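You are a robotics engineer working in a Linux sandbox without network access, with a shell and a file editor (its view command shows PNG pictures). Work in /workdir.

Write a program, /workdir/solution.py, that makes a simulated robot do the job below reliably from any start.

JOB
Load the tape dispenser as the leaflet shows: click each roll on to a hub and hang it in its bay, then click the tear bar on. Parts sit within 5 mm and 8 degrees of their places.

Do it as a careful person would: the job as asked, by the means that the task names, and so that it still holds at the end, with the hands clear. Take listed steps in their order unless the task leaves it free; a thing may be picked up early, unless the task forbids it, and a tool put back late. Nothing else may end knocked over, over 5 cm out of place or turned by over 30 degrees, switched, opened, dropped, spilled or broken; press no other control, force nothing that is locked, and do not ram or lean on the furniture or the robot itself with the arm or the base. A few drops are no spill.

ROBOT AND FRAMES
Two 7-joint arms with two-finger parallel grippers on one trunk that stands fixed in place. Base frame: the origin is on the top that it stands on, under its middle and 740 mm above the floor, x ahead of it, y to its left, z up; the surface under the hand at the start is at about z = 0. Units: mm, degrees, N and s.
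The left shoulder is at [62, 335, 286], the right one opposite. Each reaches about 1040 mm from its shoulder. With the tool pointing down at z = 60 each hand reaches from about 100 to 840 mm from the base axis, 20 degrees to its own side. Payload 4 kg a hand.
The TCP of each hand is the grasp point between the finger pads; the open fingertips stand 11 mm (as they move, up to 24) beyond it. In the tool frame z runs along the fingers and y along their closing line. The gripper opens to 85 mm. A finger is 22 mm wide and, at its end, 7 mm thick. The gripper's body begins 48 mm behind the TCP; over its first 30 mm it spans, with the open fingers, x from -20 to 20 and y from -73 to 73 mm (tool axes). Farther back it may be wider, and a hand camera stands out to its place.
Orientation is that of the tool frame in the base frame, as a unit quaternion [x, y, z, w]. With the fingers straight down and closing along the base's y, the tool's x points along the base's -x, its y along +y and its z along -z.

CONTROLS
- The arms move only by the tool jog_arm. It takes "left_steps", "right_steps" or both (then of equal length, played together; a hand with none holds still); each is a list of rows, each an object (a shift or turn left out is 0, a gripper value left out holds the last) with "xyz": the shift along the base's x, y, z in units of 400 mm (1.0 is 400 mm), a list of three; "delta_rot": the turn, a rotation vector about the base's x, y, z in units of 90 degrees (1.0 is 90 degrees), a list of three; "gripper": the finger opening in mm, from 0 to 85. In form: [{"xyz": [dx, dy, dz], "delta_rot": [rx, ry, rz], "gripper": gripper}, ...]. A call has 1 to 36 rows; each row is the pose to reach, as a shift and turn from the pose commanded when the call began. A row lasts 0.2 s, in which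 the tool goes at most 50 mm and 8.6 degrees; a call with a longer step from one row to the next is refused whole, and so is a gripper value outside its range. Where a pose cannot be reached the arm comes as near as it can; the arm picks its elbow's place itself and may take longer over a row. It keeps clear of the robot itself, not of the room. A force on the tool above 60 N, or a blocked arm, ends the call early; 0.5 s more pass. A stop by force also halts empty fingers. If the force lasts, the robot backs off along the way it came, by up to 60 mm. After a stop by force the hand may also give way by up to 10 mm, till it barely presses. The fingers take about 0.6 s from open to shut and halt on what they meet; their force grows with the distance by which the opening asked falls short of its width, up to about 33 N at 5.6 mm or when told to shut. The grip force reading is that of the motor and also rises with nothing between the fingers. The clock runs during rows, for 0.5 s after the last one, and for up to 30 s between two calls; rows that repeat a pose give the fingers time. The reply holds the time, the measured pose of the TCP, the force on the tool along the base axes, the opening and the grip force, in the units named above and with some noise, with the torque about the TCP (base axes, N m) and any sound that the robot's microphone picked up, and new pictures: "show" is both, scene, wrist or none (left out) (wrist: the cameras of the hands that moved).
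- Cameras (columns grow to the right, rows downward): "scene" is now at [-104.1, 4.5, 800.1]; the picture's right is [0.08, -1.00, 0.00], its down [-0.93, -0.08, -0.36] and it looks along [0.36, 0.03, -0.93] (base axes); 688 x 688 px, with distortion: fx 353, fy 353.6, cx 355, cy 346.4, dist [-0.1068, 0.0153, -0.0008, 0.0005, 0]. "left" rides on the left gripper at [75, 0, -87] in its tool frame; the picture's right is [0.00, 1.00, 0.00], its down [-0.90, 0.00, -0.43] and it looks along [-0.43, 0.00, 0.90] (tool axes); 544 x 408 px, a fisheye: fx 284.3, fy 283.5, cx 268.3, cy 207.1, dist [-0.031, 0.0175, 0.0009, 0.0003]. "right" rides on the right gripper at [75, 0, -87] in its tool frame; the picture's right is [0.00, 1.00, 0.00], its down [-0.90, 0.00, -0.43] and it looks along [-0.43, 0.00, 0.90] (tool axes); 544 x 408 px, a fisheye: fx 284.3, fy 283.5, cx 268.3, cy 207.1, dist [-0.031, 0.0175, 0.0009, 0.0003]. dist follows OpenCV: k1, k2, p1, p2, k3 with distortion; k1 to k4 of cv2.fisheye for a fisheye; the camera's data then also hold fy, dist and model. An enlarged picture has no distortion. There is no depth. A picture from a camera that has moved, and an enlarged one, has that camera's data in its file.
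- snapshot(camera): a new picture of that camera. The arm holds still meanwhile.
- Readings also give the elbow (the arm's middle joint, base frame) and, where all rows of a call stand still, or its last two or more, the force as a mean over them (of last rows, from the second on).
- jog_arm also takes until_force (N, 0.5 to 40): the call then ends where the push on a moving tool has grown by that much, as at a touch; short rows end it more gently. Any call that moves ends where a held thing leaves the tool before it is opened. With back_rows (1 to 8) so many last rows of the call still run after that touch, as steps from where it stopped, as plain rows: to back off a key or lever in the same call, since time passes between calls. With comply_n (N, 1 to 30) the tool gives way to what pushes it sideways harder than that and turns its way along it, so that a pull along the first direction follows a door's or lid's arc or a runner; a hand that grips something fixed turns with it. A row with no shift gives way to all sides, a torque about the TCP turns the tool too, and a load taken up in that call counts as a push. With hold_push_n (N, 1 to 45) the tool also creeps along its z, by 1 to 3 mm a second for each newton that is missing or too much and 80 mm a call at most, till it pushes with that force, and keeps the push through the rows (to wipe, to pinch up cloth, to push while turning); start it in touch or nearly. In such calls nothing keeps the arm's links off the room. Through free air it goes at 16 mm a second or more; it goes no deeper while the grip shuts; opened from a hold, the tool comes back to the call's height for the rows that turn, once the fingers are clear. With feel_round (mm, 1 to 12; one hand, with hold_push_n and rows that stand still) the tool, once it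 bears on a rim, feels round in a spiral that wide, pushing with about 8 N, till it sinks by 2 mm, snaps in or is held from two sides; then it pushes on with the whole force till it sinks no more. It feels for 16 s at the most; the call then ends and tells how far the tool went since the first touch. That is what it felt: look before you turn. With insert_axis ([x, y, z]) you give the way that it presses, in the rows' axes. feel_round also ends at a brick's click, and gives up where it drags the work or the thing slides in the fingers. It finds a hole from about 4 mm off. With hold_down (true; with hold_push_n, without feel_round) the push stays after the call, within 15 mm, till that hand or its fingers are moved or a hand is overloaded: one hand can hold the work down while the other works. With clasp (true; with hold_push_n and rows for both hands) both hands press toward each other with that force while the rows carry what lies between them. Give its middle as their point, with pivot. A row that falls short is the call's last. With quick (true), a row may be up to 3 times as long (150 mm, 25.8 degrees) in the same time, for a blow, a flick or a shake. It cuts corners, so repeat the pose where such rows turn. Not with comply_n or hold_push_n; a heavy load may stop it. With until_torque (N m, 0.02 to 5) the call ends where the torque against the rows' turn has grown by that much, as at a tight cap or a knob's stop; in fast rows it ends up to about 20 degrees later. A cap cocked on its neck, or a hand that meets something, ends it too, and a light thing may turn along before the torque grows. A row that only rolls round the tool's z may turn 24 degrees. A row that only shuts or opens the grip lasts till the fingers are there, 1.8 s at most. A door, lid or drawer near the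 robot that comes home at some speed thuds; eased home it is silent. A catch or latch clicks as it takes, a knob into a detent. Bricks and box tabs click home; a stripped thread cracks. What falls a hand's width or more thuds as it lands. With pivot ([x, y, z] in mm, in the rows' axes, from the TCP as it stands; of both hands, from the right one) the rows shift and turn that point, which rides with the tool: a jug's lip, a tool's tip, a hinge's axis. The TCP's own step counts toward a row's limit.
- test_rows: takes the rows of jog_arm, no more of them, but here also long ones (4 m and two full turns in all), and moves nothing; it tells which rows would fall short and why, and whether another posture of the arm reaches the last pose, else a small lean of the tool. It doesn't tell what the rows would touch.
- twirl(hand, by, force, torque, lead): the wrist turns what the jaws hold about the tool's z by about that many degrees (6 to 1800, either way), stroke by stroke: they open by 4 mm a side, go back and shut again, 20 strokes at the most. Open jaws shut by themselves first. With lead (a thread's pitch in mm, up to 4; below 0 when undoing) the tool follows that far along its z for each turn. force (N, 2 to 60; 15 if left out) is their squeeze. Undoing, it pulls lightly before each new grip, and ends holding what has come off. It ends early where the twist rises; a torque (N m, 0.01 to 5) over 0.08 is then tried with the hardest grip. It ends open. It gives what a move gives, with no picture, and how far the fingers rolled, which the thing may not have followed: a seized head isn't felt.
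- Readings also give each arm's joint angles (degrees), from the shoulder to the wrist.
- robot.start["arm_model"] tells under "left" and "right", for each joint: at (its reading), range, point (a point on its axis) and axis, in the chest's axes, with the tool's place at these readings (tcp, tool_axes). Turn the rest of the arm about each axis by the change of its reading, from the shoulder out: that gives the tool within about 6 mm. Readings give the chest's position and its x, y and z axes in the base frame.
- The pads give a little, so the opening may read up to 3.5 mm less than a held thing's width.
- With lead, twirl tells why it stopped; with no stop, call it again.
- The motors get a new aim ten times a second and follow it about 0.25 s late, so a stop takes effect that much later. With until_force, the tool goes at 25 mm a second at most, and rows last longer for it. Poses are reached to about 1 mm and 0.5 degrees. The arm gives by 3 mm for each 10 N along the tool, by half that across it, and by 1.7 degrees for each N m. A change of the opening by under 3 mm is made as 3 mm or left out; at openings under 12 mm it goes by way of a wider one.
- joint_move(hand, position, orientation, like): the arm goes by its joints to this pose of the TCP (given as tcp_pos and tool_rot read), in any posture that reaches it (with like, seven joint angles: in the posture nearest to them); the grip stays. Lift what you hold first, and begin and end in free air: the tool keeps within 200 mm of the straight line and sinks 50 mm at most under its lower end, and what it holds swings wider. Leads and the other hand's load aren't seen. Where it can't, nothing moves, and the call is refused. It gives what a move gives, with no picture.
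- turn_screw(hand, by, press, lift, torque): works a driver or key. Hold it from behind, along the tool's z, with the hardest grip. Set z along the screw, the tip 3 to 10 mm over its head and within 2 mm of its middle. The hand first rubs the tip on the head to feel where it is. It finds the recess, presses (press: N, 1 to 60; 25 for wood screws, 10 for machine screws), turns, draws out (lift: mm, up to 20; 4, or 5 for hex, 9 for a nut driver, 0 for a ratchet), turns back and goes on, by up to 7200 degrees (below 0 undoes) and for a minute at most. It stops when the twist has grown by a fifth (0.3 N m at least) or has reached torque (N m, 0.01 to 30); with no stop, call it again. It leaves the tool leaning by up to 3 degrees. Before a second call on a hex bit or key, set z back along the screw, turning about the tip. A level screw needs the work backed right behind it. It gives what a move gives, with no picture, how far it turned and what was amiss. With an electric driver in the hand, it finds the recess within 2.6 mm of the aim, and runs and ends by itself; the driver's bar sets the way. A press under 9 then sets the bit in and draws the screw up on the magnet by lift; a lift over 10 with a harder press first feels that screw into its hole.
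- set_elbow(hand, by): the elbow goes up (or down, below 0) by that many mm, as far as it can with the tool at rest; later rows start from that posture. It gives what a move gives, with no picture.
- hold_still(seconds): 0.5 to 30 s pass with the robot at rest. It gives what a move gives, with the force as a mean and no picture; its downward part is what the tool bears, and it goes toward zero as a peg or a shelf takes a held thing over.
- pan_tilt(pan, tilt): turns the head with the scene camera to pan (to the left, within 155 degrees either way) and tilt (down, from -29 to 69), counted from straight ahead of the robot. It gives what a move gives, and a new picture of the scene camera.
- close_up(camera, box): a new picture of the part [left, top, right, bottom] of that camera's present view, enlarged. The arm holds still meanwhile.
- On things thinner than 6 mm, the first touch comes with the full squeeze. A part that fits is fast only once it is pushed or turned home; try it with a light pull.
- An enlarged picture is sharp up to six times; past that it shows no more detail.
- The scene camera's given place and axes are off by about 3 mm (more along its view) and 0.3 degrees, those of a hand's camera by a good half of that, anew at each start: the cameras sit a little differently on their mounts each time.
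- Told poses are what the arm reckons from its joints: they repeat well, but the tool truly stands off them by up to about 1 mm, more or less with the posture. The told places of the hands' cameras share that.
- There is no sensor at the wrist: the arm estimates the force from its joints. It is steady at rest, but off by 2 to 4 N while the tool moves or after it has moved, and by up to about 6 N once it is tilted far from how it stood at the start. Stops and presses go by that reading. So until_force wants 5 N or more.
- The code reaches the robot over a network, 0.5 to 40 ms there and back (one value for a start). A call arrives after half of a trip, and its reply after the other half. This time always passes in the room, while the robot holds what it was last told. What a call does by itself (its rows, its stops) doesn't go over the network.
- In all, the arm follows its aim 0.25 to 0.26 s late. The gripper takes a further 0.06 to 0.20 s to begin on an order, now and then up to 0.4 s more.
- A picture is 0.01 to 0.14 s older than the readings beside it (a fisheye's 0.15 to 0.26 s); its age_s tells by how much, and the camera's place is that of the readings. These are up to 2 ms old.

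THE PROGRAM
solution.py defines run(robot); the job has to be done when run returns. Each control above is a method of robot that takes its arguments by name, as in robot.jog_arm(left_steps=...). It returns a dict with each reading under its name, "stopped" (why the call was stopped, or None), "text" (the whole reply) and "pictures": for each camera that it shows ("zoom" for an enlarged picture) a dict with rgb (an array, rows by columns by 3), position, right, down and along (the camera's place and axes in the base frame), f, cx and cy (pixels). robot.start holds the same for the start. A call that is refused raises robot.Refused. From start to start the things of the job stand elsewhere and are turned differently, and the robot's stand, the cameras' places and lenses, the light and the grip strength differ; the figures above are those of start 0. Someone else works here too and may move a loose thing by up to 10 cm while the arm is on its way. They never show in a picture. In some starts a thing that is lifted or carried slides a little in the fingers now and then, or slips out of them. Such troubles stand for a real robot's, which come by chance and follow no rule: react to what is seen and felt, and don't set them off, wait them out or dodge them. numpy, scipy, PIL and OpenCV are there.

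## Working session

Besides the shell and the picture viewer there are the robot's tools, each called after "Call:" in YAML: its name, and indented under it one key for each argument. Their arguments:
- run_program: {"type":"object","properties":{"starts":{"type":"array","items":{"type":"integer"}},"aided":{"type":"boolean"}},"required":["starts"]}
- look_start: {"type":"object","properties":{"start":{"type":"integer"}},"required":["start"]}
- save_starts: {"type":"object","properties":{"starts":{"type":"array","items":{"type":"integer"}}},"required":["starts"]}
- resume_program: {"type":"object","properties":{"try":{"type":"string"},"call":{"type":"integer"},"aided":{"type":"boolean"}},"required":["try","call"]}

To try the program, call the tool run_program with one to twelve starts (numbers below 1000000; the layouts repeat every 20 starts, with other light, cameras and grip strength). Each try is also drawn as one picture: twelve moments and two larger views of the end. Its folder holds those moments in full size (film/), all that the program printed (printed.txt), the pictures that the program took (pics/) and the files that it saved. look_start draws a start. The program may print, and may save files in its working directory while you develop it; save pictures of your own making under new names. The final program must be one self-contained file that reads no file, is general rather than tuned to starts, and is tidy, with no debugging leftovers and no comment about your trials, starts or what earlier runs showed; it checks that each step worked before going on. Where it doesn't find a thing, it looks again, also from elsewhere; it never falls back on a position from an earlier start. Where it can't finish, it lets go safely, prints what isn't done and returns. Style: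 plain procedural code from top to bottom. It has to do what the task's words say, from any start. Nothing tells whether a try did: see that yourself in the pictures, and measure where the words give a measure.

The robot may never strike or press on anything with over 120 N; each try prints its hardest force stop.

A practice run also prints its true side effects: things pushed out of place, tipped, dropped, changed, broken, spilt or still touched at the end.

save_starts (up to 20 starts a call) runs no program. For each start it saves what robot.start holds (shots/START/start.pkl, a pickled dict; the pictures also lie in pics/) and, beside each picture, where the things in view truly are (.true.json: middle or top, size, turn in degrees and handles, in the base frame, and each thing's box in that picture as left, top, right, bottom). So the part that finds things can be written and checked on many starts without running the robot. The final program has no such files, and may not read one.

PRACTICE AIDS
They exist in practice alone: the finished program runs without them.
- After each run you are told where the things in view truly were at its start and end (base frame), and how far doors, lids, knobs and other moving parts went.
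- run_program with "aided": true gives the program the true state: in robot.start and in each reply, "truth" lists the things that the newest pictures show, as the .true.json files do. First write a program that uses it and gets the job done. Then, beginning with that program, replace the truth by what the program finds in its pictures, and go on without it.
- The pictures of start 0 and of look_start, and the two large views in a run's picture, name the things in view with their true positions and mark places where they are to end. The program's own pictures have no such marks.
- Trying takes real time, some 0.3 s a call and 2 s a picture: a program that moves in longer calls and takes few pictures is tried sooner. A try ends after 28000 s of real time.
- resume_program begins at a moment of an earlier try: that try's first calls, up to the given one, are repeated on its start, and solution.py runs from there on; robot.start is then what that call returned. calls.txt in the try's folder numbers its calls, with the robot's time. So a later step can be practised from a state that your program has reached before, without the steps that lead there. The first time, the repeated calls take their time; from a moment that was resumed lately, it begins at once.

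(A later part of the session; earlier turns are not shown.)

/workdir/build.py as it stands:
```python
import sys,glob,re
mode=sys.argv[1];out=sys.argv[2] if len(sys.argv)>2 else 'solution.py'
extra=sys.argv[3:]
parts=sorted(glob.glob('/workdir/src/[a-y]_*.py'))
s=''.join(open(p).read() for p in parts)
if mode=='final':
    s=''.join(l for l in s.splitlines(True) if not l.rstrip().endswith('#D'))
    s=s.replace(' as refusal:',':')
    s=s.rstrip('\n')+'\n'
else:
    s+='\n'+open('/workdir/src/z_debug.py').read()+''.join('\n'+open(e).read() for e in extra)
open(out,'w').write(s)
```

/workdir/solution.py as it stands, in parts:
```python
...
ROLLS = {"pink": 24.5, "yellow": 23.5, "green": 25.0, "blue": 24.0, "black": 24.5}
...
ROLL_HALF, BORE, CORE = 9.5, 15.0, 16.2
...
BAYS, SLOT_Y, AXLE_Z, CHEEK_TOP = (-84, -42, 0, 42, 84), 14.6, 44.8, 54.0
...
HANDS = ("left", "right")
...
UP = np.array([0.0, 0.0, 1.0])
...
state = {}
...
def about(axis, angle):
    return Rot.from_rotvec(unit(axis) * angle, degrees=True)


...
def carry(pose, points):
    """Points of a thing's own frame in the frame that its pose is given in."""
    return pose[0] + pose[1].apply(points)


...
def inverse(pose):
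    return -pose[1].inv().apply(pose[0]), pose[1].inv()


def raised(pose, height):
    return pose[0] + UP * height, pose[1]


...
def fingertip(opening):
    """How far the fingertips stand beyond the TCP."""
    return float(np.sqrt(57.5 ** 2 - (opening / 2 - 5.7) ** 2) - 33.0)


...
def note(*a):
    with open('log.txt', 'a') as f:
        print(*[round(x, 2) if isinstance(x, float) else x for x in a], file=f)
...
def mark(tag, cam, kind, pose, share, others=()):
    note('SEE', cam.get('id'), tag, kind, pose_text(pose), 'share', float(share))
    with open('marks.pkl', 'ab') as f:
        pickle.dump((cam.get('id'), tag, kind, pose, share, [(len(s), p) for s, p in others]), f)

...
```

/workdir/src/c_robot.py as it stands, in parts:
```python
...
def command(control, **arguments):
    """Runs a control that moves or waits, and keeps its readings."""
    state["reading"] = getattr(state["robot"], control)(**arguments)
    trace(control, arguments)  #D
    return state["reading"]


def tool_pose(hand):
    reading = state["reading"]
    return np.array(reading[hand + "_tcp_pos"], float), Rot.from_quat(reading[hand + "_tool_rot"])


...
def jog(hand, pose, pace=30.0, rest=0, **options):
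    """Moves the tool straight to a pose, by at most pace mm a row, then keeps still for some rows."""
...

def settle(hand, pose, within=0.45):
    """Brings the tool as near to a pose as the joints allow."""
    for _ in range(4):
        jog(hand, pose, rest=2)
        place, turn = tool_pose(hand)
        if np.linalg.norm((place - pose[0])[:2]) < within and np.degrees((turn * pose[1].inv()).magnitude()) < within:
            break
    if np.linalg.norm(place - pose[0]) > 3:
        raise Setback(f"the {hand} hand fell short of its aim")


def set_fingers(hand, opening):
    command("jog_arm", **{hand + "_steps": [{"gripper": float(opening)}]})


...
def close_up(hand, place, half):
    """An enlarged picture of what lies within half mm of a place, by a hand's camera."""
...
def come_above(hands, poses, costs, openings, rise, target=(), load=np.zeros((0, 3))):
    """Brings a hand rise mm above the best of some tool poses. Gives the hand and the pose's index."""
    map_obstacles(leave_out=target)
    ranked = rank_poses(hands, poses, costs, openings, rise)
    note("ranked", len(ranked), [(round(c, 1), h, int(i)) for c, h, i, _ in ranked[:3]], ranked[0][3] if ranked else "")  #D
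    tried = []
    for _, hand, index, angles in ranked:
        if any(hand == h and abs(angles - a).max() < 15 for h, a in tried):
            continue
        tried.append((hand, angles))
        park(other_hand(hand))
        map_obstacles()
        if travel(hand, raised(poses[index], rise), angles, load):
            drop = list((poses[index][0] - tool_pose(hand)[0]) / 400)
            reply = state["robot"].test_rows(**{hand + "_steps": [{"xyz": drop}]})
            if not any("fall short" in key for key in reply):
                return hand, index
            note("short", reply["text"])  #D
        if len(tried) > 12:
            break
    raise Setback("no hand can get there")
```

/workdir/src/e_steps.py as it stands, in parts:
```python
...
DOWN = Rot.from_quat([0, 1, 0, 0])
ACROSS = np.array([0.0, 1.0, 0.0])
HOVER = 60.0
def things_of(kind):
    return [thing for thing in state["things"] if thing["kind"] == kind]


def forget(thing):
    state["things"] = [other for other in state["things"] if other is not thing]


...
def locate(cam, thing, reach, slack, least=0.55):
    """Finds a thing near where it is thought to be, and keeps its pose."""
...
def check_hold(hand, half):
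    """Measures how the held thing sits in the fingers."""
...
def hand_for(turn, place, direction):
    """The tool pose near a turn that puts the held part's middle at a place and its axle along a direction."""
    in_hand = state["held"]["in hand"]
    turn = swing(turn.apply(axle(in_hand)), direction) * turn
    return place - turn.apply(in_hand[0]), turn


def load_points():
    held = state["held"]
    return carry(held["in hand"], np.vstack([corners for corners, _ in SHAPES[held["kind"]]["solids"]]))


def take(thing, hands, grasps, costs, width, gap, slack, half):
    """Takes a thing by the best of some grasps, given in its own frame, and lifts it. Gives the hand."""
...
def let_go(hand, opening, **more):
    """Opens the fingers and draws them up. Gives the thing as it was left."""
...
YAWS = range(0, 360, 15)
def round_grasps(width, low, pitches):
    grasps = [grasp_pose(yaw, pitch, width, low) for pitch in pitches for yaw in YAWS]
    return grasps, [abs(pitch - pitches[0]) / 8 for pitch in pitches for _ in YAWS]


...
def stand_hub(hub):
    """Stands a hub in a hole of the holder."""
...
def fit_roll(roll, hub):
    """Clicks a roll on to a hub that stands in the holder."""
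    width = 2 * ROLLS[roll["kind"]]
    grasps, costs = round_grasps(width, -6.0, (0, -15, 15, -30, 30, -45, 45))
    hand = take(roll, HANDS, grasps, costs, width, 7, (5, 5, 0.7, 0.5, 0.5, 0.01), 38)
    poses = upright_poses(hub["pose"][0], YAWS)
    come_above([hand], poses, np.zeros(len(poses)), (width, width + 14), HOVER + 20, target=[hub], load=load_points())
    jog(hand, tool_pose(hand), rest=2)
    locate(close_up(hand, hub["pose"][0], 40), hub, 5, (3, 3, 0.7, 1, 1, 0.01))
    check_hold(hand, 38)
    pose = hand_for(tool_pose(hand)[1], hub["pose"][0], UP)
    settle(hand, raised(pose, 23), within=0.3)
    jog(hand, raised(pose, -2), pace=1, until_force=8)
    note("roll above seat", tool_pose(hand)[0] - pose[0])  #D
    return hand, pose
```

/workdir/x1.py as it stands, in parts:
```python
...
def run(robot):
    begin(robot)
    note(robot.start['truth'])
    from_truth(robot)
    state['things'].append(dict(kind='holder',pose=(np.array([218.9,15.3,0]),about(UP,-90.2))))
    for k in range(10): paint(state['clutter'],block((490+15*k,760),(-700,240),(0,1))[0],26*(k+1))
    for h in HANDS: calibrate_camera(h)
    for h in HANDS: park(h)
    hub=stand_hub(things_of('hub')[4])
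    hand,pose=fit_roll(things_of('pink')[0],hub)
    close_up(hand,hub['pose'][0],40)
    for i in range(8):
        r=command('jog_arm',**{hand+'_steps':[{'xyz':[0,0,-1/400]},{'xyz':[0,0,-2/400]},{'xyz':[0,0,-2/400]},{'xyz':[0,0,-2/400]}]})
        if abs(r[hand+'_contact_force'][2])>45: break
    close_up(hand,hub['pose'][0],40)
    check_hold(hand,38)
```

```bash
cd /workdir && tail -n +2 runs/009_start4/log.txt | cut -c1-260; python3 dv3.py 009 4 0.8 3-14
```

```text
calibrate left [ 72.4   -0.2  -85.99] 0.97
calibrate right [ 72.91   0.99 -86.29] 0.98
    3.2 joint l [393.6, 484.0, 320.5] [86.4, -1.4, 7.7] F [-0.6, -0.6, 1.0] g 85.3 j [-50, 17, -39, 89, 14, 85, 103] like [-49, 16, -38, 89, 14, 85, 104]   
    6.1 joint l [262.1, 615.7, 368.2] [175.1, 0.0, 0.0] F [-0.7, 0.5, 1.7] g 85.3 j [-57, 5, -2, 90, 0, 85, 60] like [-55, 5, 0, 90, 0, 85, 60]   
    11.0 joint r [405.0, -390.0, 367.8] [-130.0, 0.2, -0.1] F [1.2, 0.8, 0.9] g 85.3 j [-11, 5, -1, 90, 0, 85, 60] like [-10, 5, 0, 90, 0, 85, 60]   
ranked 614 [(np.float64(7.0), 'right', 22), (np.float64(7.0), 'right', 23), (np.float64(7.0), 'right', 22)] [ 11.93  32.15 -22.94 111.33  18.77  40.14 103.8 ]
    14.3 joint r [414.5, -137.4, 94.3] [-29.7, -0.1, -0.2] F [1.9, 0.2, 0.5] g 85.3 j [11, 33, -25, 111, 20, 41, 102] like [12, 32, -23, 111, 19, 40, 104]   
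    15.9 jog_a r [414.6, -137.6, 94.5] [-29.8, -0.1, -0.2] F [2.0, 0.3, 0.5] g 43.5   
SEE 3 locate hub [ 414.7 -138.2   18.3] tilt 2.0 toward 138 yaw 0.0 share 0.73
    17.4 jog_a r [414.3, -138.5, 59.9] [-30.3, -1.7, -0.1] F [1.5, 0.4, 2.9] g 43.5   
SEE 4 locate hub [ 415.2 -138.6   18.2] tilt 0.6 toward -22 yaw -0.0 share 0.7
    19.4 jog_a r [415.2, -138.4, 34.4] [-29.9, 0.2, -0.2] F [0.8, 1.0, 2.0] g 43.5 {'until_force': 8}  
    20.5 jog_a r [415.3, -138.4, 34.4] [-29.9, 0.8, 0.0] F [2.1, -0.2, 1.9] g 43.5   
    21.7 jog_a r [415.3, -138.4, 34.4] [-29.9, 0.8, 0.0] F [2.3, 0.1, 1.8] g 28.9   
    23.0 jog_a r [415.9, -139.0, 46.6] [-29.9, 0.8, 0.0] F [1.2, 0.7, 0.4] g 28.9   
    24.3 jog_a r [415.3, -138.6, 94.6] [-29.9, 0.8, 0.0] F [1.4, -0.5, 0.0] g 28.9   
SEE 5 held hub [ 415.6 -138.8   77.1] tilt 1.2 toward -27 yaw -0.1 share 0.74
   in hand [-0.21 -0.24 16.21] -> [-0.67 -0.03 17.44] [-0.11  0.47  0.  ]
ranked 340 [(np.float64(9.1), 'right', 26), (np.float64(9.2), 'right', 50), (np.float64(9.3), 'right', 25)] [ 38.66  42.2  -47.97 102.76  39.01  53.04  76.09]
    26.1 joint r [364.1, -52.3, 165.5] [-19.2, 1.1, -1.1] F [2.0, 0.4, 2.3] g 28.9 j [16, 30, -38, 103, 21, 56, 99] like [16, 29, -38, 103, 20, 56, 99]   
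    27.3 joint r [297.4, 21.8, 164.3] [-9.0, 0.7, -1.3] F [1.8, 0.2, 0.3] g 28.9 j [26, 33, -45, 100, 27, 59, 90] like [26, 33, -45, 101, 27, 59, 90]   
    28.7 joint r [218.1, 83.2, 105.0] [0.0, -0.3, -0.1] F [3.6, 0.0, -0.1] g 28.9 j [39, 42, -48, 103, 39, 53, 76] like [39, 42, -48, 103, 39, 53, 76]   
    29.8 jog_a r [218.5, 83.0, 105.4] [-0.1, -0.3, -0.1] F [3.6, 0.1, -0.3] g 28.9   
SEE 6 locate holder [215.1  19.8   0.1] tilt 0.0 toward -171 yaw -90.0 share 1.0
SEE 7 held hub [219.3  83.   87.8] tilt 0.1 toward 13 yaw 29.8 share 0.77
   in hand [-0.67 -0.03 17.44] -> [-0.79 -0.   17.56] [-0.05 -0.01  0.  ]
    31.4 jog_a r [213.8, 87.8, 54.6] [-0.1, -0.2, 0.0] F [0.6, -0.1, 0.8] g 28.9   
    32.5 jog_a r [213.8, 87.9, 54.8] [-0.1, -0.3, -0.1] F [0.5, -0.1, 0.8] g 28.9   
    33.6 jog_a r [214.9, 87.7, 55.7] [-0.1, -0.3, -0.1] F [0.6, -0.5, 2.0] g 28.9   
    34.7 jog_a r [213.9, 88.0, 54.8] [-0.1, -0.2, -0.1] F [1.1, -0.1, 0.8] g 28.9   
    37.7 jog_a r [214.5, 87.9, 43.4] [-0.1, -0.3, -0.1] F [2.6, 0.9, 1.7] g 28.9 {'until_force': 6}  
hub above seat [ 0.3   0.06 -1.74]
    38.6 jog_a r [214.5, 87.8, 43.5] [-0.1, -0.2, 0.3] F [3.1, 0.7, 0.5] g 44.3   
    40.5 jog_a r [214.2, 87.6, 88.6] [-0.1, -0.2, 0.3] F [2.2, 0.8, -0.7] g 44.3   
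SEE 8 locate hub [215.2  88.3  24.5] tilt 1.2 toward 12 yaw 29.8 share 0.75
   seat [215.06  87.82  27.59]
ranked 607 [(np.float64(13.2), 'left', 7), (np.float64(13.4), 'left', 7), (np.float64(13.4), 'left', 20)] [ 41.14  55.25 -44.89  77.18  40.26  63.82 -16.22]
    43.9 joint r [404.8, -389.7, 368.8] [-130.2, 0.2, 0.1] F [2.4, 1.6, 1.4] g 44.3 j [-11, 5, -2, 90, 0, 85, 60] like [-10, 5, 0, 90, 0, 85, 60]   
    46.2 joint l [470.4, 464.0, 427.6] [151.2, -8.0, -3.0] F [-1.4, -0.5, -1.1] g 85.3 j [-23, 20, -16, 61, 13, 104, 39] like [-23, 20, -17, 61, 13, 104, 39]   
    48.6 joint l [527.4, 143.7, 427.6] [126.9, -6.4, -4.8] F [-0.3, -0.5, 0.6] g 85.3 j [15, 34, -29, 42, 24, 112, 21] like [14, 34, -32, 42, 25, 112, 20]   
    51.8 joint l [311.6, -174.5, 85.0] [105.0, -0.1, 0.1] F [-0.4, 0.3, -0.6] g 85.3 j [42, 55, -43, 77, 39, 64, -15] like [41, 55, -45, 77, 40, 64, -16]   
    52.9 jog_a l [311.7, -174.3, 85.0] [105.0, -0.3, 0.0] F [-0.6, 0.2, -0.6] g 63.2   
SEE 9 locate pink [ 311.1 -173.4    9.7] tilt 0.1 toward -76 yaw 0.0 share 0.9
    54.3 jog_a l [311.6, -172.7, 49.5] [105.1, 0.1, 0.2] F [0.5, -0.4, 1.5] g 63.2   
SEE 10 locate pink [ 311.3 -173.6    9.7] tilt 0.1 toward -57 yaw 0.0 share 0.98
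    56.4 jog_a l [311.0, -173.8, 24.5] [105.1, -0.3, -0.4] F [-0.9, -1.4, 0.0] g 63.2 {'until_force': 8}  
    57.5 jog_a l [311.2, -173.5, 25.9] [105.1, 0.1, 0.2] F [-0.1, -0.9, 0.2] g 63.2   
    58.9 jog_a l [311.0, -173.6, 26.1] [104.7, 0.1, 0.2] F [-0.8, -0.8, 0.6] g 48.9   
    60.2 jog_a l [311.3, -174.1, 38.2] [104.5, 0.1, 0.2] F [-1.1, -1.1, -0.3] g 48.9   
    61.6 jog_a l [311.6, -173.5, 86.1] [104.5, 0.1, 0.2] F [-0.9, 0.4, 0.9] g 48.9   
SEE 11 held pink [ 311.5 -173.7   69.9] tilt 0.6 toward -75 yaw -0.1 share 0.83
   in hand [ 0.03 -0.35 16.44] -> [ 0.1   0.05 16.24] [ 0.16 -0.51  0.  ]
ranked 66 [(np.float64(15.3), 'left', 17), (np.float64(15.5), 'left', 16), (np.float64(15.6), 'left', 4)] [ 13.47  26.6  -56.42 128.72  33.38  41.45  86.91]
    67.6 joint l [216.0, 88.1, 120.9] [-0.2, 0.8, 0.5] F [-1.3, -0.3, 0.2] g 48.9 j [13, 27, -57, 128, 34, 42, 86] like [13, 27, -56, 129, 33, 41, 87]   
    68.8 jog_a l [216.0, 88.0, 120.8] [-0.2, 0.8, 0.5] F [-1.1, -0.3, 0.0] g 48.9   
SEE 12 locate hub [215.1  87.7  24.4] tilt 1.2 toward 11 yaw 29.8 share 0.61
SEE 13 held pink [215.6  88.2 104.6] tilt 0.9 toward -17 yaw -105.0 share 0.93
   in hand [ 0.1   0.05 16.24] -> [ 0.11  0.02 16.22] [-0.07  0.63 -0.  ]
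    70.2 jog_a l [214.6, 87.7, 63.6] [-0.1, 0.0, 0.1] F [-1.0, 0.3, 0.8] g 48.9   
    71.4 jog_a l [215.5, 88.2, 63.4] [-0.1, 0.0, 0.1] F [-0.6, 0.3, 0.9] g 48.9   
    72.5 jog_a l [215.5, 87.0, 63.1] [-0.6, 0.0, 0.1] F [-0.9, -0.5, 1.9] g 48.9   
    73.6 jog_a l [215.5, 88.0, 64.2] [-0.1, 0.1, 0.6] F [-1.2, -1.1, 1.5] g 48.9   
    79.0 jog_a l [214.8, 87.4, 45.1] [-0.1, 0.1, 0.1] F [-0.8, -0.9, 2.2] g 48.9 {'until_force': 8} stopped in row 24 (left hand): the force on the tool changed by as much as was asked; the commanded pose now lies on the row's line, as far along as the tool go
roll above seat [-0.46 -0.24  4.46]
    80.3 jog_a l [214.9, 87.2, 44.9] [-0.1, 0.0, 0.1] F [-0.7, -0.2, 7.6] g 48.9   
    81.7 jog_a l [215.0, 87.1, 44.8] [-0.1, 0.0, 0.1] F [-1.1, 0.3, 14.1] g 48.9   
    83.0 jog_a l [215.5, 87.0, 44.3] [-0.2, 0.2, 0.1] F [-1.5, 1.2, 17.2] g 48.9   
    84.3 jog_a l [215.6, 87.1, 42.4] [-0.2, 0.2, 0.1] F [-1.9, 0.6, 19.0] g 48.9   heard: snap
    85.7 jog_a l [215.5, 86.7, 40.7] [-0.1, 0.1, 0.1] F [-0.1, 0.4, 18.8] g 48.3   
    87.0 jog_a l [215.2, 86.9, 38.7] [-0.1, 0.1, 0.1] F [0.2, 0.8, 20.0] g 48.3   
    88.3 jog_a l [215.2, 87.0, 38.6] [-0.2, 0.1, -0.1] F [-1.1, 0.2, 26.5] g 48.3   
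    89.6 jog_a l [215.5, 86.9, 37.5] [-0.1, 0.1, -0.0] F [-1.9, 1.2, 30.1] g 48.3   
SEE 16 held pink [215.6  86.9  26.9] tilt 0.4 toward 139 yaw -104.8 share 0.94
   in hand [ 0.11  0.02 16.22] -> [-0.17 -0.01 10.62] [-0.01 -0.39 -0.  ]
```

View /workdir/v/m.png

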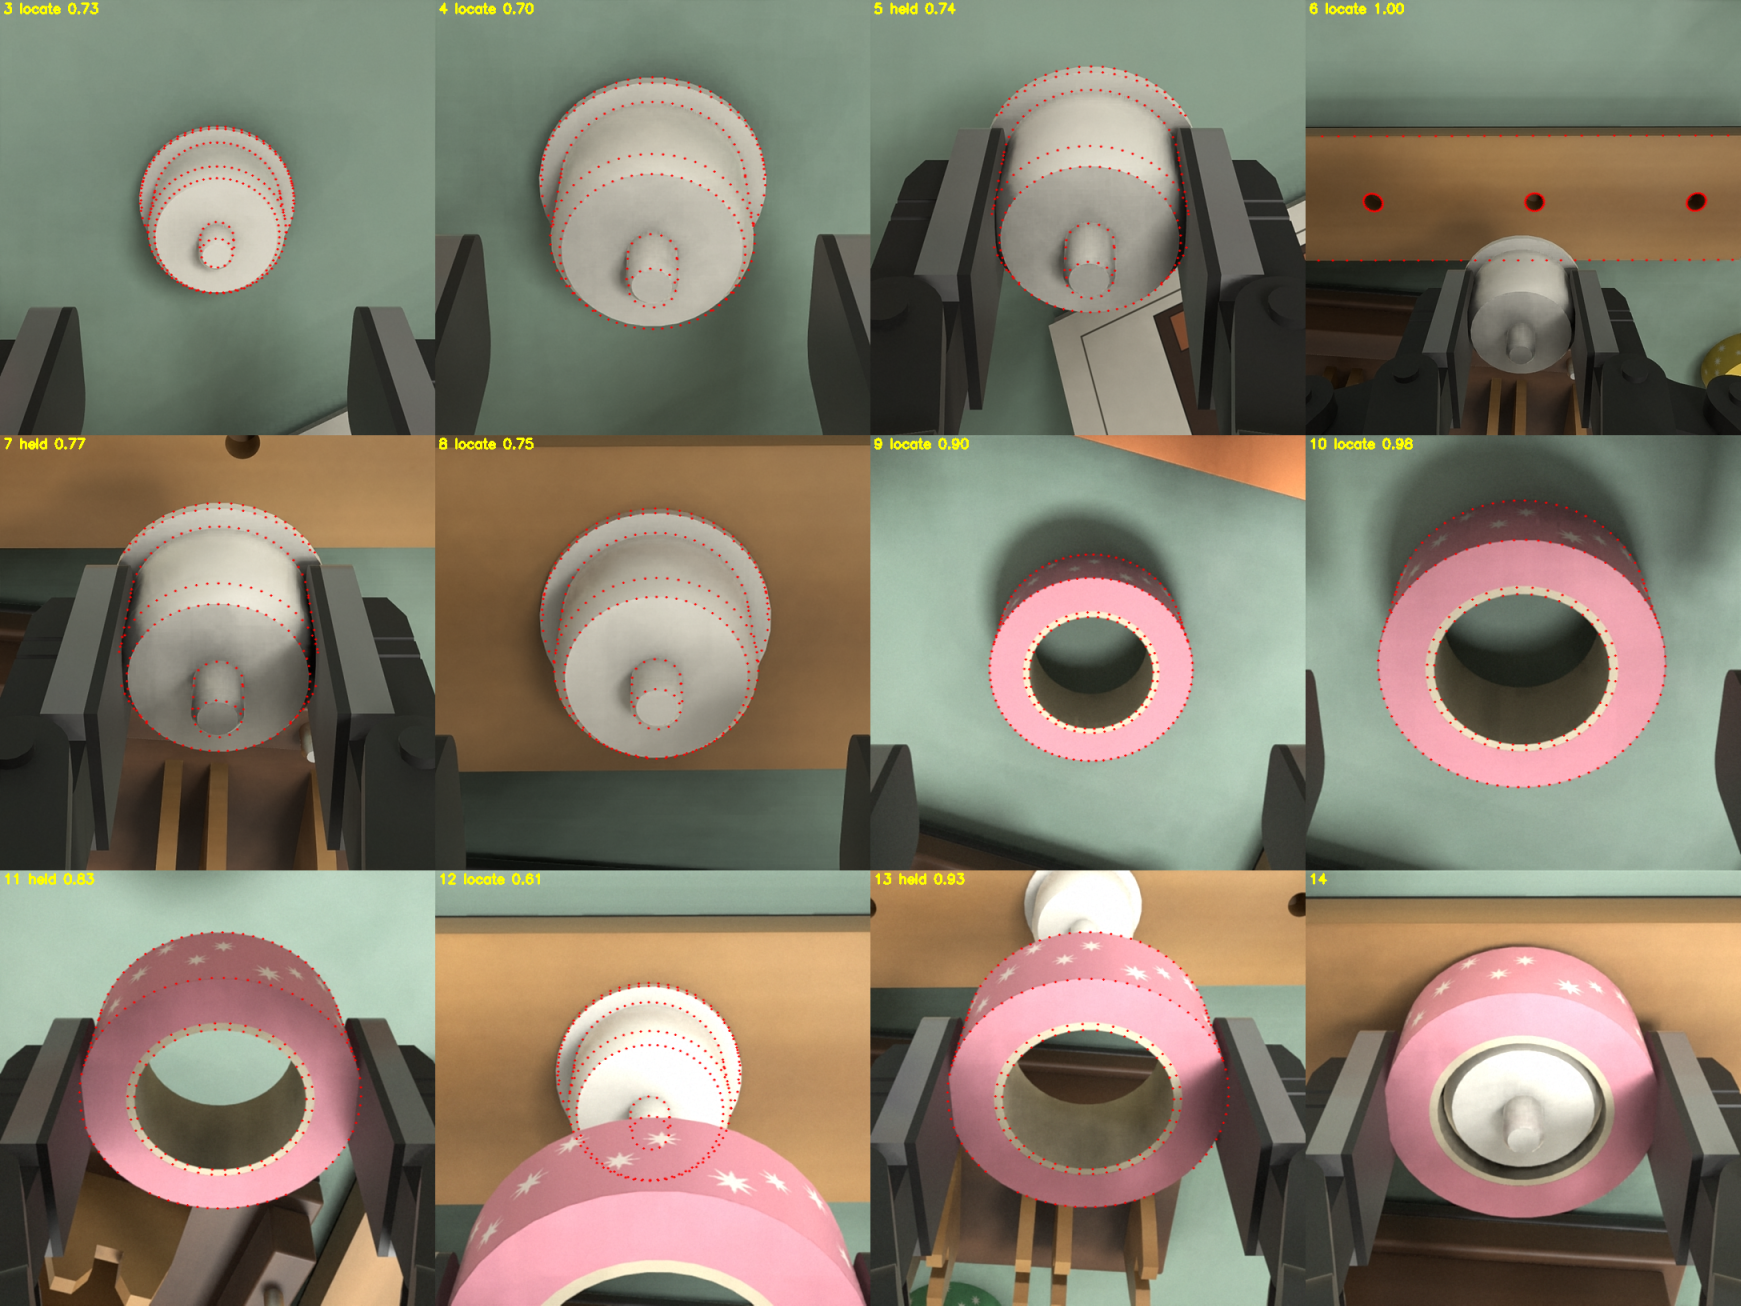

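```bash
cd /workdir && python3 - <<'EOF'
s=open('src/e_steps.py').read()
s=s.replace('''    note("roll above seat", tool_pose(hand)[0] - pose[0])  #D
    return hand, pose
''','''    note("roll above seat", tool_pose(hand)[0] - pose[0])  #D
    roll = let_go(hand, width + 14)
    jog(hand, raised(tool_pose(hand), 45), pace=10)
    return roll


def press(place, opening, turns, target, sights):
    """Presses on a place with the fingertips till it snaps. Gives the hand and whether it was heard to."""
    poses = [(place() + UP * fingertip(opening), turn) for turn in turns]
    hand, index = come_above(HANDS, poses, np.zeros(len(poses)), (opening,), 45, target=target)
    set_fingers(hand, opening)
    sights(hand)
    pose = place() + UP * fingertip(opening), turns[index]
    settle(hand, raised(pose, 6))
    jog(hand, raised(pose, -5), pace=1.5, until_force=6)
    note("touch", tool_pose(hand)[0] - pose[0])  #D
    snapped = False
    for force in (25, 35, 45):
        snapped = "snap" in command("jog_arm", **{hand + "_steps": [{"xyz": [0, 0, 0]}] * 8}, hold_push_n=force)["text"]
        if snapped:
            break
    jog(hand, raised(pose, 45), pace=10, rest=2)
    return hand, snapped


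def click_roll(roll, hub):
    def sights(hand):
        locate(close_up(hand, roll["pose"][0], 40), roll, 4, (3, 3, 2, 3, 3, 0.01))
    hand, snapped = press(lambda: carry(roll["pose"], UP * ROLL_HALF), 32, [about(UP, yaw) * DOWN for yaw in YAWS], [roll, hub], sights)
    forget(hub)
    roll["kind"] += " loaded"
    sights(hand)


def hang_roll(roll, bay):
    dispenser = things_of("dispenser")[0]
    width = 2 * ROLLS[roll["kind"].split()[0]]
    grasps, costs = round_grasps(width, -6.5, (-40,))
    hand = take(roll, ["right"], grasps, costs, width, 7, (3, 3, 0.7, 0.5, 0.5, 0.01), 38)
    seat = np.array([bay + 0.9, SLOT_Y, AXLE_Z])
    slant = about(ACROSS, 50) * DOWN

    def hanging():
        return hand_for(dispenser["pose"][1] * slant, carry(dispenser["pose"], seat), dispenser["pose"][1].apply([1, 0, 0]))
    hung = [thing for thing in state["things"] if "bay" in thing]
    come_above([hand], [hanging()], [0], (width, width + 10), HOVER, target=[dispenser] + hung, load=load_points())
    jog(hand, tool_pose(hand), rest=2)
    locate(close_up(hand, carry(dispenser["pose"], [bay, 0, 30]), 110), dispenser, 14, (5, 5, 0.7, 0.2, 0.2, 3))
    settle(hand, raised(hanging(), 40), within=1)
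    locate(close_up(hand, carry(dispenser["pose"], [bay, 0, 30]), 80), dispenser, 2, (2, 2, 0.7, 0.2, 0.2, 1))
    check_hold(hand, 38)
    settle(hand, raised(hanging(), 36))
    jog(hand, raised(hanging(), 18), pace=2, until_force=6)
    close_up(hand, carry(dispenser["pose"], seat), 50)  #D
    jog(hand, raised(hanging(), -1), pace=1.5, until_force=6)
    note("hung above seat", tool_pose(hand)[0] - hanging()[0])  #D
    roll = let_go(hand, width + 10, bay=bay)
    jog(hand, raised(tool_pose(hand), HOVER), pace=10, rest=2)
    locate(close_up(hand, roll["pose"][0], 45), roll, 3, (2, 2, 2, 3, 3, 0.01))
    note("   in dispenser", carry(inverse(dispenser["pose"]), roll["pose"][0]))  #D
''')
open('src/e_steps.py','w').write(s)
s=open('src/c_robot.py').read()
s=s.replace("def settle(hand, pose, within=0.45)","def settle(hand, pose, within=0.5)").replace("for _ in range(4):\n        jog(hand, pose, rest=2)","for _ in range(3):\n        jog(hand, pose, rest=2)")
s=s.replace("[(round(c, 1), h, int(i))","[(round(float(c), 1), h, int(i))")
open('src/c_robot.py','w').write(s)
s=open('x1.py').read()
s=s[:s.index("    hub=stand_hub")]+'''    hub=stand_hub(things_of('hub')[4])
    side_views(hub)
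    roll=fit_roll(things_of('pink')[0],hub)
    side_views(roll)
    click_roll(roll,hub)
    side_views(roll)
    hang_roll(roll,BAYS[0])
def side_views(thing):
    for yaw,tilt in ((90,-52),(100,-25)):
        R=about(UP,yaw)*about(ACROSS,tilt)*DOWN
        p=thing['pose'][0]+UP*42-R.apply([0,0,30])*[1,1,0]*1.2
        try: come_above(['left'],[(p,R)],[0],(60,),30)
        except Setback as e: note(e); continue
        set_fingers('left',60)
        jog('left',(p,R),rest=3)
        c=close_up('left',thing['pose'][0],35);mark('side',c,thing['kind'],thing['pose'],0)
        c=close_up('left',thing['pose'][0],100);mark('side',c,'holder',things_of('holder')[0]['pose'],0)
        jog('left',(p+UP*40,R))
'''
open('x1.py','w').write(s)
EOF
sed -i 's/    note(robot.start\[.truth.\])//' x1.py; python3 build.py dev solution.py x1.py
```

```text
(no output)
```

Call:
run_program:
  starts: [4]
  aided: true

```text
start 4: the program ran to its end; ended at 189 s after 150 calls; force stops 0; side effects: none; picture: runs/010_start4/film.png
truly, at the start (base frame, mm): tape dispenser middle [317.0, 12.0, 27.0], turned -95.0 degrees; tape hub middle [248.0, 232.0, 19.0], turned -117.0 degrees; tape hub middle [149.0, 246.0, 19.0], turned -103.0 degrees; tape hub middle [405.0, 260.0, 19.0], turned 147.0 degrees; tape hub middle [109.0, 169.0, 19.0], turned 9.0 degrees; tape hub middle [415.0, -138.0, 19.0], turned 178.0 degrees; pink starry tape roll middle [312.0, -174.0, 10.0], turned -80.0 degrees; yellow starry tape roll middle [319.0, 205.0, 10.0], turned -93.0 degrees; green starry tape roll middle [424.0, 27.0, 10.0], turned -31.0 degrees; blue starry tape roll middle [101.0, 16.0, 10.0], turned 179.0 degrees; black starry tape roll middle [288.0, 340.0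, 10.0], turned 39.0 degrees; copper tear bar middle [309.0, -232.0, 6.0], turned -180.0 degrees; tape leaflet middle [578.0, 17.0, 133.0], turned -88.0 degrees; letter e block middle [429.0, -352.0, 12.0], turned -92.0 degrees; letter r block middle [367.0, -352.0, 12.0], turned -90.0 degrees; red line lock middle [305.0, -352.0, 10.0], turned -90.0 degrees
truly, at the end (base frame, mm): tape dispenser middle [317.0, 12.0, 27.0], turned -95.0 degrees; tape hub middle [248.0, 232.0, 19.0], turned -117.0 degrees; tape hub middle [149.0, 246.0, 19.0], turned -103.0 degrees; tape hub middle [405.0, 260.0, 19.0], turned 147.0 degrees; tape hub middle [109.0, 169.0, 19.0], turned 9.0 degrees; tape hub middle [339.0, 93.0, 45.0], turned 175.0 degrees; pink starry tape roll middle [339.0, 92.0, 45.0], turned -5.0 degrees; yellow starry tape roll middle [319.0, 205.0, 10.0], turned -93.0 degrees; green starry tape roll middle [424.0, 27.0, 10.0], turned -31.0 degrees; blue starry tape roll middle [101.0, 16.0, 10.0], turned 179.0 degrees; black starry tape roll middle [288.0, 340.0, 10.0], turned 39.0 degrees; copper tear bar middle [309.0, -232.0, 6.0], turned -180.0 degrees; hub holder middle [214.0, 20.0, 8.0], turned -90.0 degrees; tape leaflet middle [578.0, 17.0, 133.0], turned -88.0 degrees; red tape gun middle [259.0, 551.0, 29.0], turned 10.0 degrees; brown carton right wall middle [235.0, 752.0, 4.0], turned to 2.0 degrees (shut 90.0, open 0.0)
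truly, parts that move: brown carton right wall turns from 90 (shut) to 0 (open) degrees: 2 at the start, 2 to 2 on the way, 2 at the end; brown carton right top flap turns from 90 (shut) to 0 (open) degrees: -0 at the start, -0 to -0 on the way, -0 at the end
```

```bash
cd /workdir && sed -n '/roll above seat/,$p' runs/010_start4/log.txt | grep -v "joint\|side" | cut -c1-230; grep side runs/010_start4/log.txt | cut -c1-30 | tr '\n' ';'; python3 dv3.py 010 4 0.85 9-12 18-21 24-27
```

```text
roll above seat [ 0.45 -0.89  4.38]
    89.2 jog_a l [212.4, 86.8, 45.2] [165.2, -0.3, -0.3] F [-0.4, -0.4, 1.0] g 63.7   
    90.8 jog_a l [211.7, 86.6, 90.0] [165.2, -0.2, -0.3] F [-1.3, 0.2, 1.5] g 63.7   
ranked 3 [(10.7, 'left', 0), (11.1, 'left', 0), (11.4, 'left', 0)] [ 63.66  55.35 -16.96  86.7   21.45  93.15   0.05]
    98.4 jog_a l [212.3, 58.6, 100.6] [89.8, -52.0, 0.3] F [-2.9, -2.8, 2.3] g 60.5   
    99.7 jog_a l [212.5, 59.0, 71.2] [90.5, -52.0, -0.4] F [-2.9, -2.4, 3.1] g 60.5   
    100.8 jog_a l [211.7, 58.0, 110.8] [89.7, -51.7, 0.4] F [-2.8, -2.1, 3.1] g 60.5   
ranked 3 [(6.4, 'left', 0), (6.4, 'left', 0), (6.5, 'left', 0)] [ 50.29  36.68 -21.68 108.25  18.58  63.84  -2.98]
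    103.8 jog_a l [215.0, 72.1, 101.3] [100.0, -25.2, 0.2] F [-1.2, -1.2, 2.0] g 60.5   
    105.3 jog_a l [214.6, 72.1, 70.3] [100.1, -24.6, -0.3] F [-1.6, -1.1, 2.3] g 60.5   
    106.4 jog_a l [214.8, 71.6, 111.1] [100.0, -25.0, 0.2] F [-2.0, -1.4, 1.3] g 60.5   
ranked 138 [(4.9, 'right', 0), (5.1, 'right', 0), (5.6, 'right', 0)] [ 39.13  42.42 -48.62 102.32  38.95  53.63  75.3 ]
    116.5 jog_a r [212.0, 86.8, 106.4] [-0.2, 0.0, 0.0] F [1.7, 0.0, 2.1] g 31.6   
SEE 22 locate pink [212.9  87.1  28.9] tilt 0.2 toward 16 yaw 59.9 share 0.97
    117.9 jog_a r [213.1, 87.2, 68.2] [0.3, 0.0, 0.0] F [1.7, 0.3, 0.3] g 31.6   
    120.0 jog_a r [212.7, 87.2, 62.0] [0.0, 0.0, 0.0] F [-0.3, 0.5, 3.1] g 31.6 {'until_force': 6} stopped in row 8 (right hand): the force on the tool changed by as much as was asked; the commanded pose now lies on the row's line
touch [-0.24  0.1   0.  ]
    122.6 jog_a r [213.4, 89.8, 60.4] [0.2, -0.1, 0.1] F [0.7, -1.5, 24.9] g 29.7 {'hold_push_n': 25}  heard: snap
    124.5 jog_a r [212.3, 84.2, 94.3] [-0.5, 0.2, -0.1] F [0.8, 1.2, -0.6] g 32.4   
SEE 23 locate pink loaded [213.4  87.9  27.7] tilt 0.3 toward 27 yaw 59.9 share 0.83
ranked 3 [(11.3, 'left', 0), (11.7, 'left', 0), (12.0, 'left', 0)] [ 63.54  55.41 -16.87  86.84  21.56  92.94   0.14]
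    134.9 jog_a l [213.6, 59.5, 99.6] [89.9, -52.1, 0.1] F [-3.1, -1.1, 2.0] g 60.5   
    136.2 jog_a l [213.8, 59.3, 70.0] [90.1, -51.9, -0.1] F [-2.3, -2.0, 3.5] g 60.5   
    137.2 jog_a l [212.6, 59.5, 109.8] [90.0, -51.7, 0.0] F [-3.1, -1.6, 1.6] g 60.5   
ranked 3 [(6.4, 'left', 0), (6.4, 'left', 0), (6.4, 'left', 0)] [ 50.14  36.77 -21.58 108.37  18.7   63.62  -2.86]
    140.3 jog_a l [216.0, 73.4, 99.6] [99.9, -25.1, 0.1] F [-2.7, 0.3, 1.3] g 60.5   
    141.6 jog_a l [215.9, 72.6, 69.7] [100.1, -24.9, -0.2] F [-2.8, -0.5, 1.9] g 60.5   
    142.8 jog_a l [216.7, 73.5, 109.9] [100.0, -25.1, 0.3] F [-1.1, -1.1, -0.5] g 60.5   
ranked 26 [(14.9, 'right', 10), (15.2, 'right', 10), (15.6, 'right', 11)] [ 60.49  57.79   7.28  64.95 -21.89  95.55 -19.18]
    155.9 jog_a r [221.9, 92.4, 104.5] [-150.1, -40.2, -0.1] F [1.0, 0.5, -0.7] g 63.7   
SEE 28 locate pink loaded [213.2  88.2  27.8] tilt 0.2 toward 14 yaw 59.9 share 0.8
    157.3 jog_a r [221.7, 93.1, 69.7] [-150.1, -40.4, -0.0] F [-1.1, 1.5, 1.5] g 63.7   
SEE 29 locate pink loaded [213.2  87.9  27.8] tilt 0.1 toward -8 yaw 59.9 share 0.82
    159.3 jog_a r [222.0, 93.1, 44.8] [-150.1, -40.4, -0.0] F [0.2, 0.8, 0.7] g 63.7 {'until_force': 8}  
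    160.4 jog_a r [221.9, 93.0, 45.1] [-150.0, -39.6, -0.2] F [1.7, 1.1, 0.3] g 63.7   
    161.9 jog_a r [221.9, 93.1, 45.1] [-150.0, -39.6, -0.2] F [1.8, 1.2, 0.5] g 48.9   
    163.2 jog_a r [222.1, 93.1, 56.5] [-150.0, -39.6, -0.2] F [1.9, 0.4, -0.6] g 48.9   
    164.5 jog_a r [221.7, 92.9, 104.8] [-150.0, -39.6, -0.2] F [-0.6, 1.2, -1.7] g 48.9   
SEE 30 held pink loaded [212.9  87.9  87.8] tilt 0.1 toward -43 yaw 59.9 share 0.72
   in hand [ 3.2   0.25 19.77] -> [ 3.12  0.01 19.56] [-0.03  0.23  0.03]
ranked 3 [(8.8, 'right', 0), (9.0, 'right', 0), (11.2, 'right', 0)] [ -4.53  53.65 -55.52 131.66   1.39 -19.58  59.24]
    175.9 jog_a r [337.2, 76.7, 114.7] [-94.8, 50.1, -0.4] F [0.1, 0.9, -2.3] g 48.9   
SEE 31 locate dispenser [316.2  12.1   0. ] tilt 0.0 toward -115 yaw -95.4 share 0.94
    177.1 jog_a r [336.6, 76.0, 95.2] [-95.3, 50.1, 0.2] F [2.1, 0.9, 0.2] g 48.9   
SEE 32 locate dispenser [316.5  12.2   0.1] tilt 0.0 toward -83 yaw -95.3 share 0.84
SEE 33 held pink loaded [338.4  93.9  84.1] tilt 91.6 toward -96 yaw 176.9 share 0.69
   in hand [ 3.12  0.01 19.56] -> [ 3.    0.02 20.95] [-0.05  1.69  0.04]
    178.4 jog_a r [338.0, 76.1, 92.7] [-94.7, 48.8, 0.5] F [2.8, 2.6, -0.8] g 48.9   
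    179.5 jog_a r [336.8, 75.9, 92.4] [-95.2, 48.7, -0.3] F [2.7, 1.1, -1.9] g 48.9   
    181.9 jog_a r [337.2, 76.2, 74.4] [-95.6, 48.1, -0.2] F [1.7, 0.4, -0.3] g 48.9 {'until_force': 6}  
    185.0 jog_a r [337.1, 75.5, 55.6] [-94.6, 48.9, 0.5] F [1.0, 2.3, 0.0] g 48.9 {'until_force': 6}  
hung above seat [-0.03 -0.44 -0.99]
    186.2 jog_a r [337.0, 75.5, 55.5] [-94.6, 48.9, 0.5] F [0.4, 1.6, 0.1] g 59.7   
    188.5 jog_a r [337.0, 75.2, 115.7] [-94.6, 48.9, 0.5] F [2.2, 1.9, -0.9] g 59.7   
SEE 35 locate pink loaded [338.9  92.4  44.9] tilt 90.2 toward -95 yaw 174.9 share 0.8
   in dispenser [-81.91  14.85  44.77]
SEE 9 side hub [215.3  87.3  2;SEE 10 side holder [215.2  19.;SEE 11 side hub [215.3  87.3  ;SEE 12 side holder [215.2  19.;SEE 18 side pink [212.2  86.9 ;SEE 19 side holder [215.2  19.;SEE 20 side pink [212.2  86.9 ;SEE 21 side holder [215.2  19.;SEE 24 side pink loaded [213.4;SEE 25 side holder [215.2  19.;SEE 26 side pink loaded [213.4;SEE 27 side holder [215.2  19.;
```

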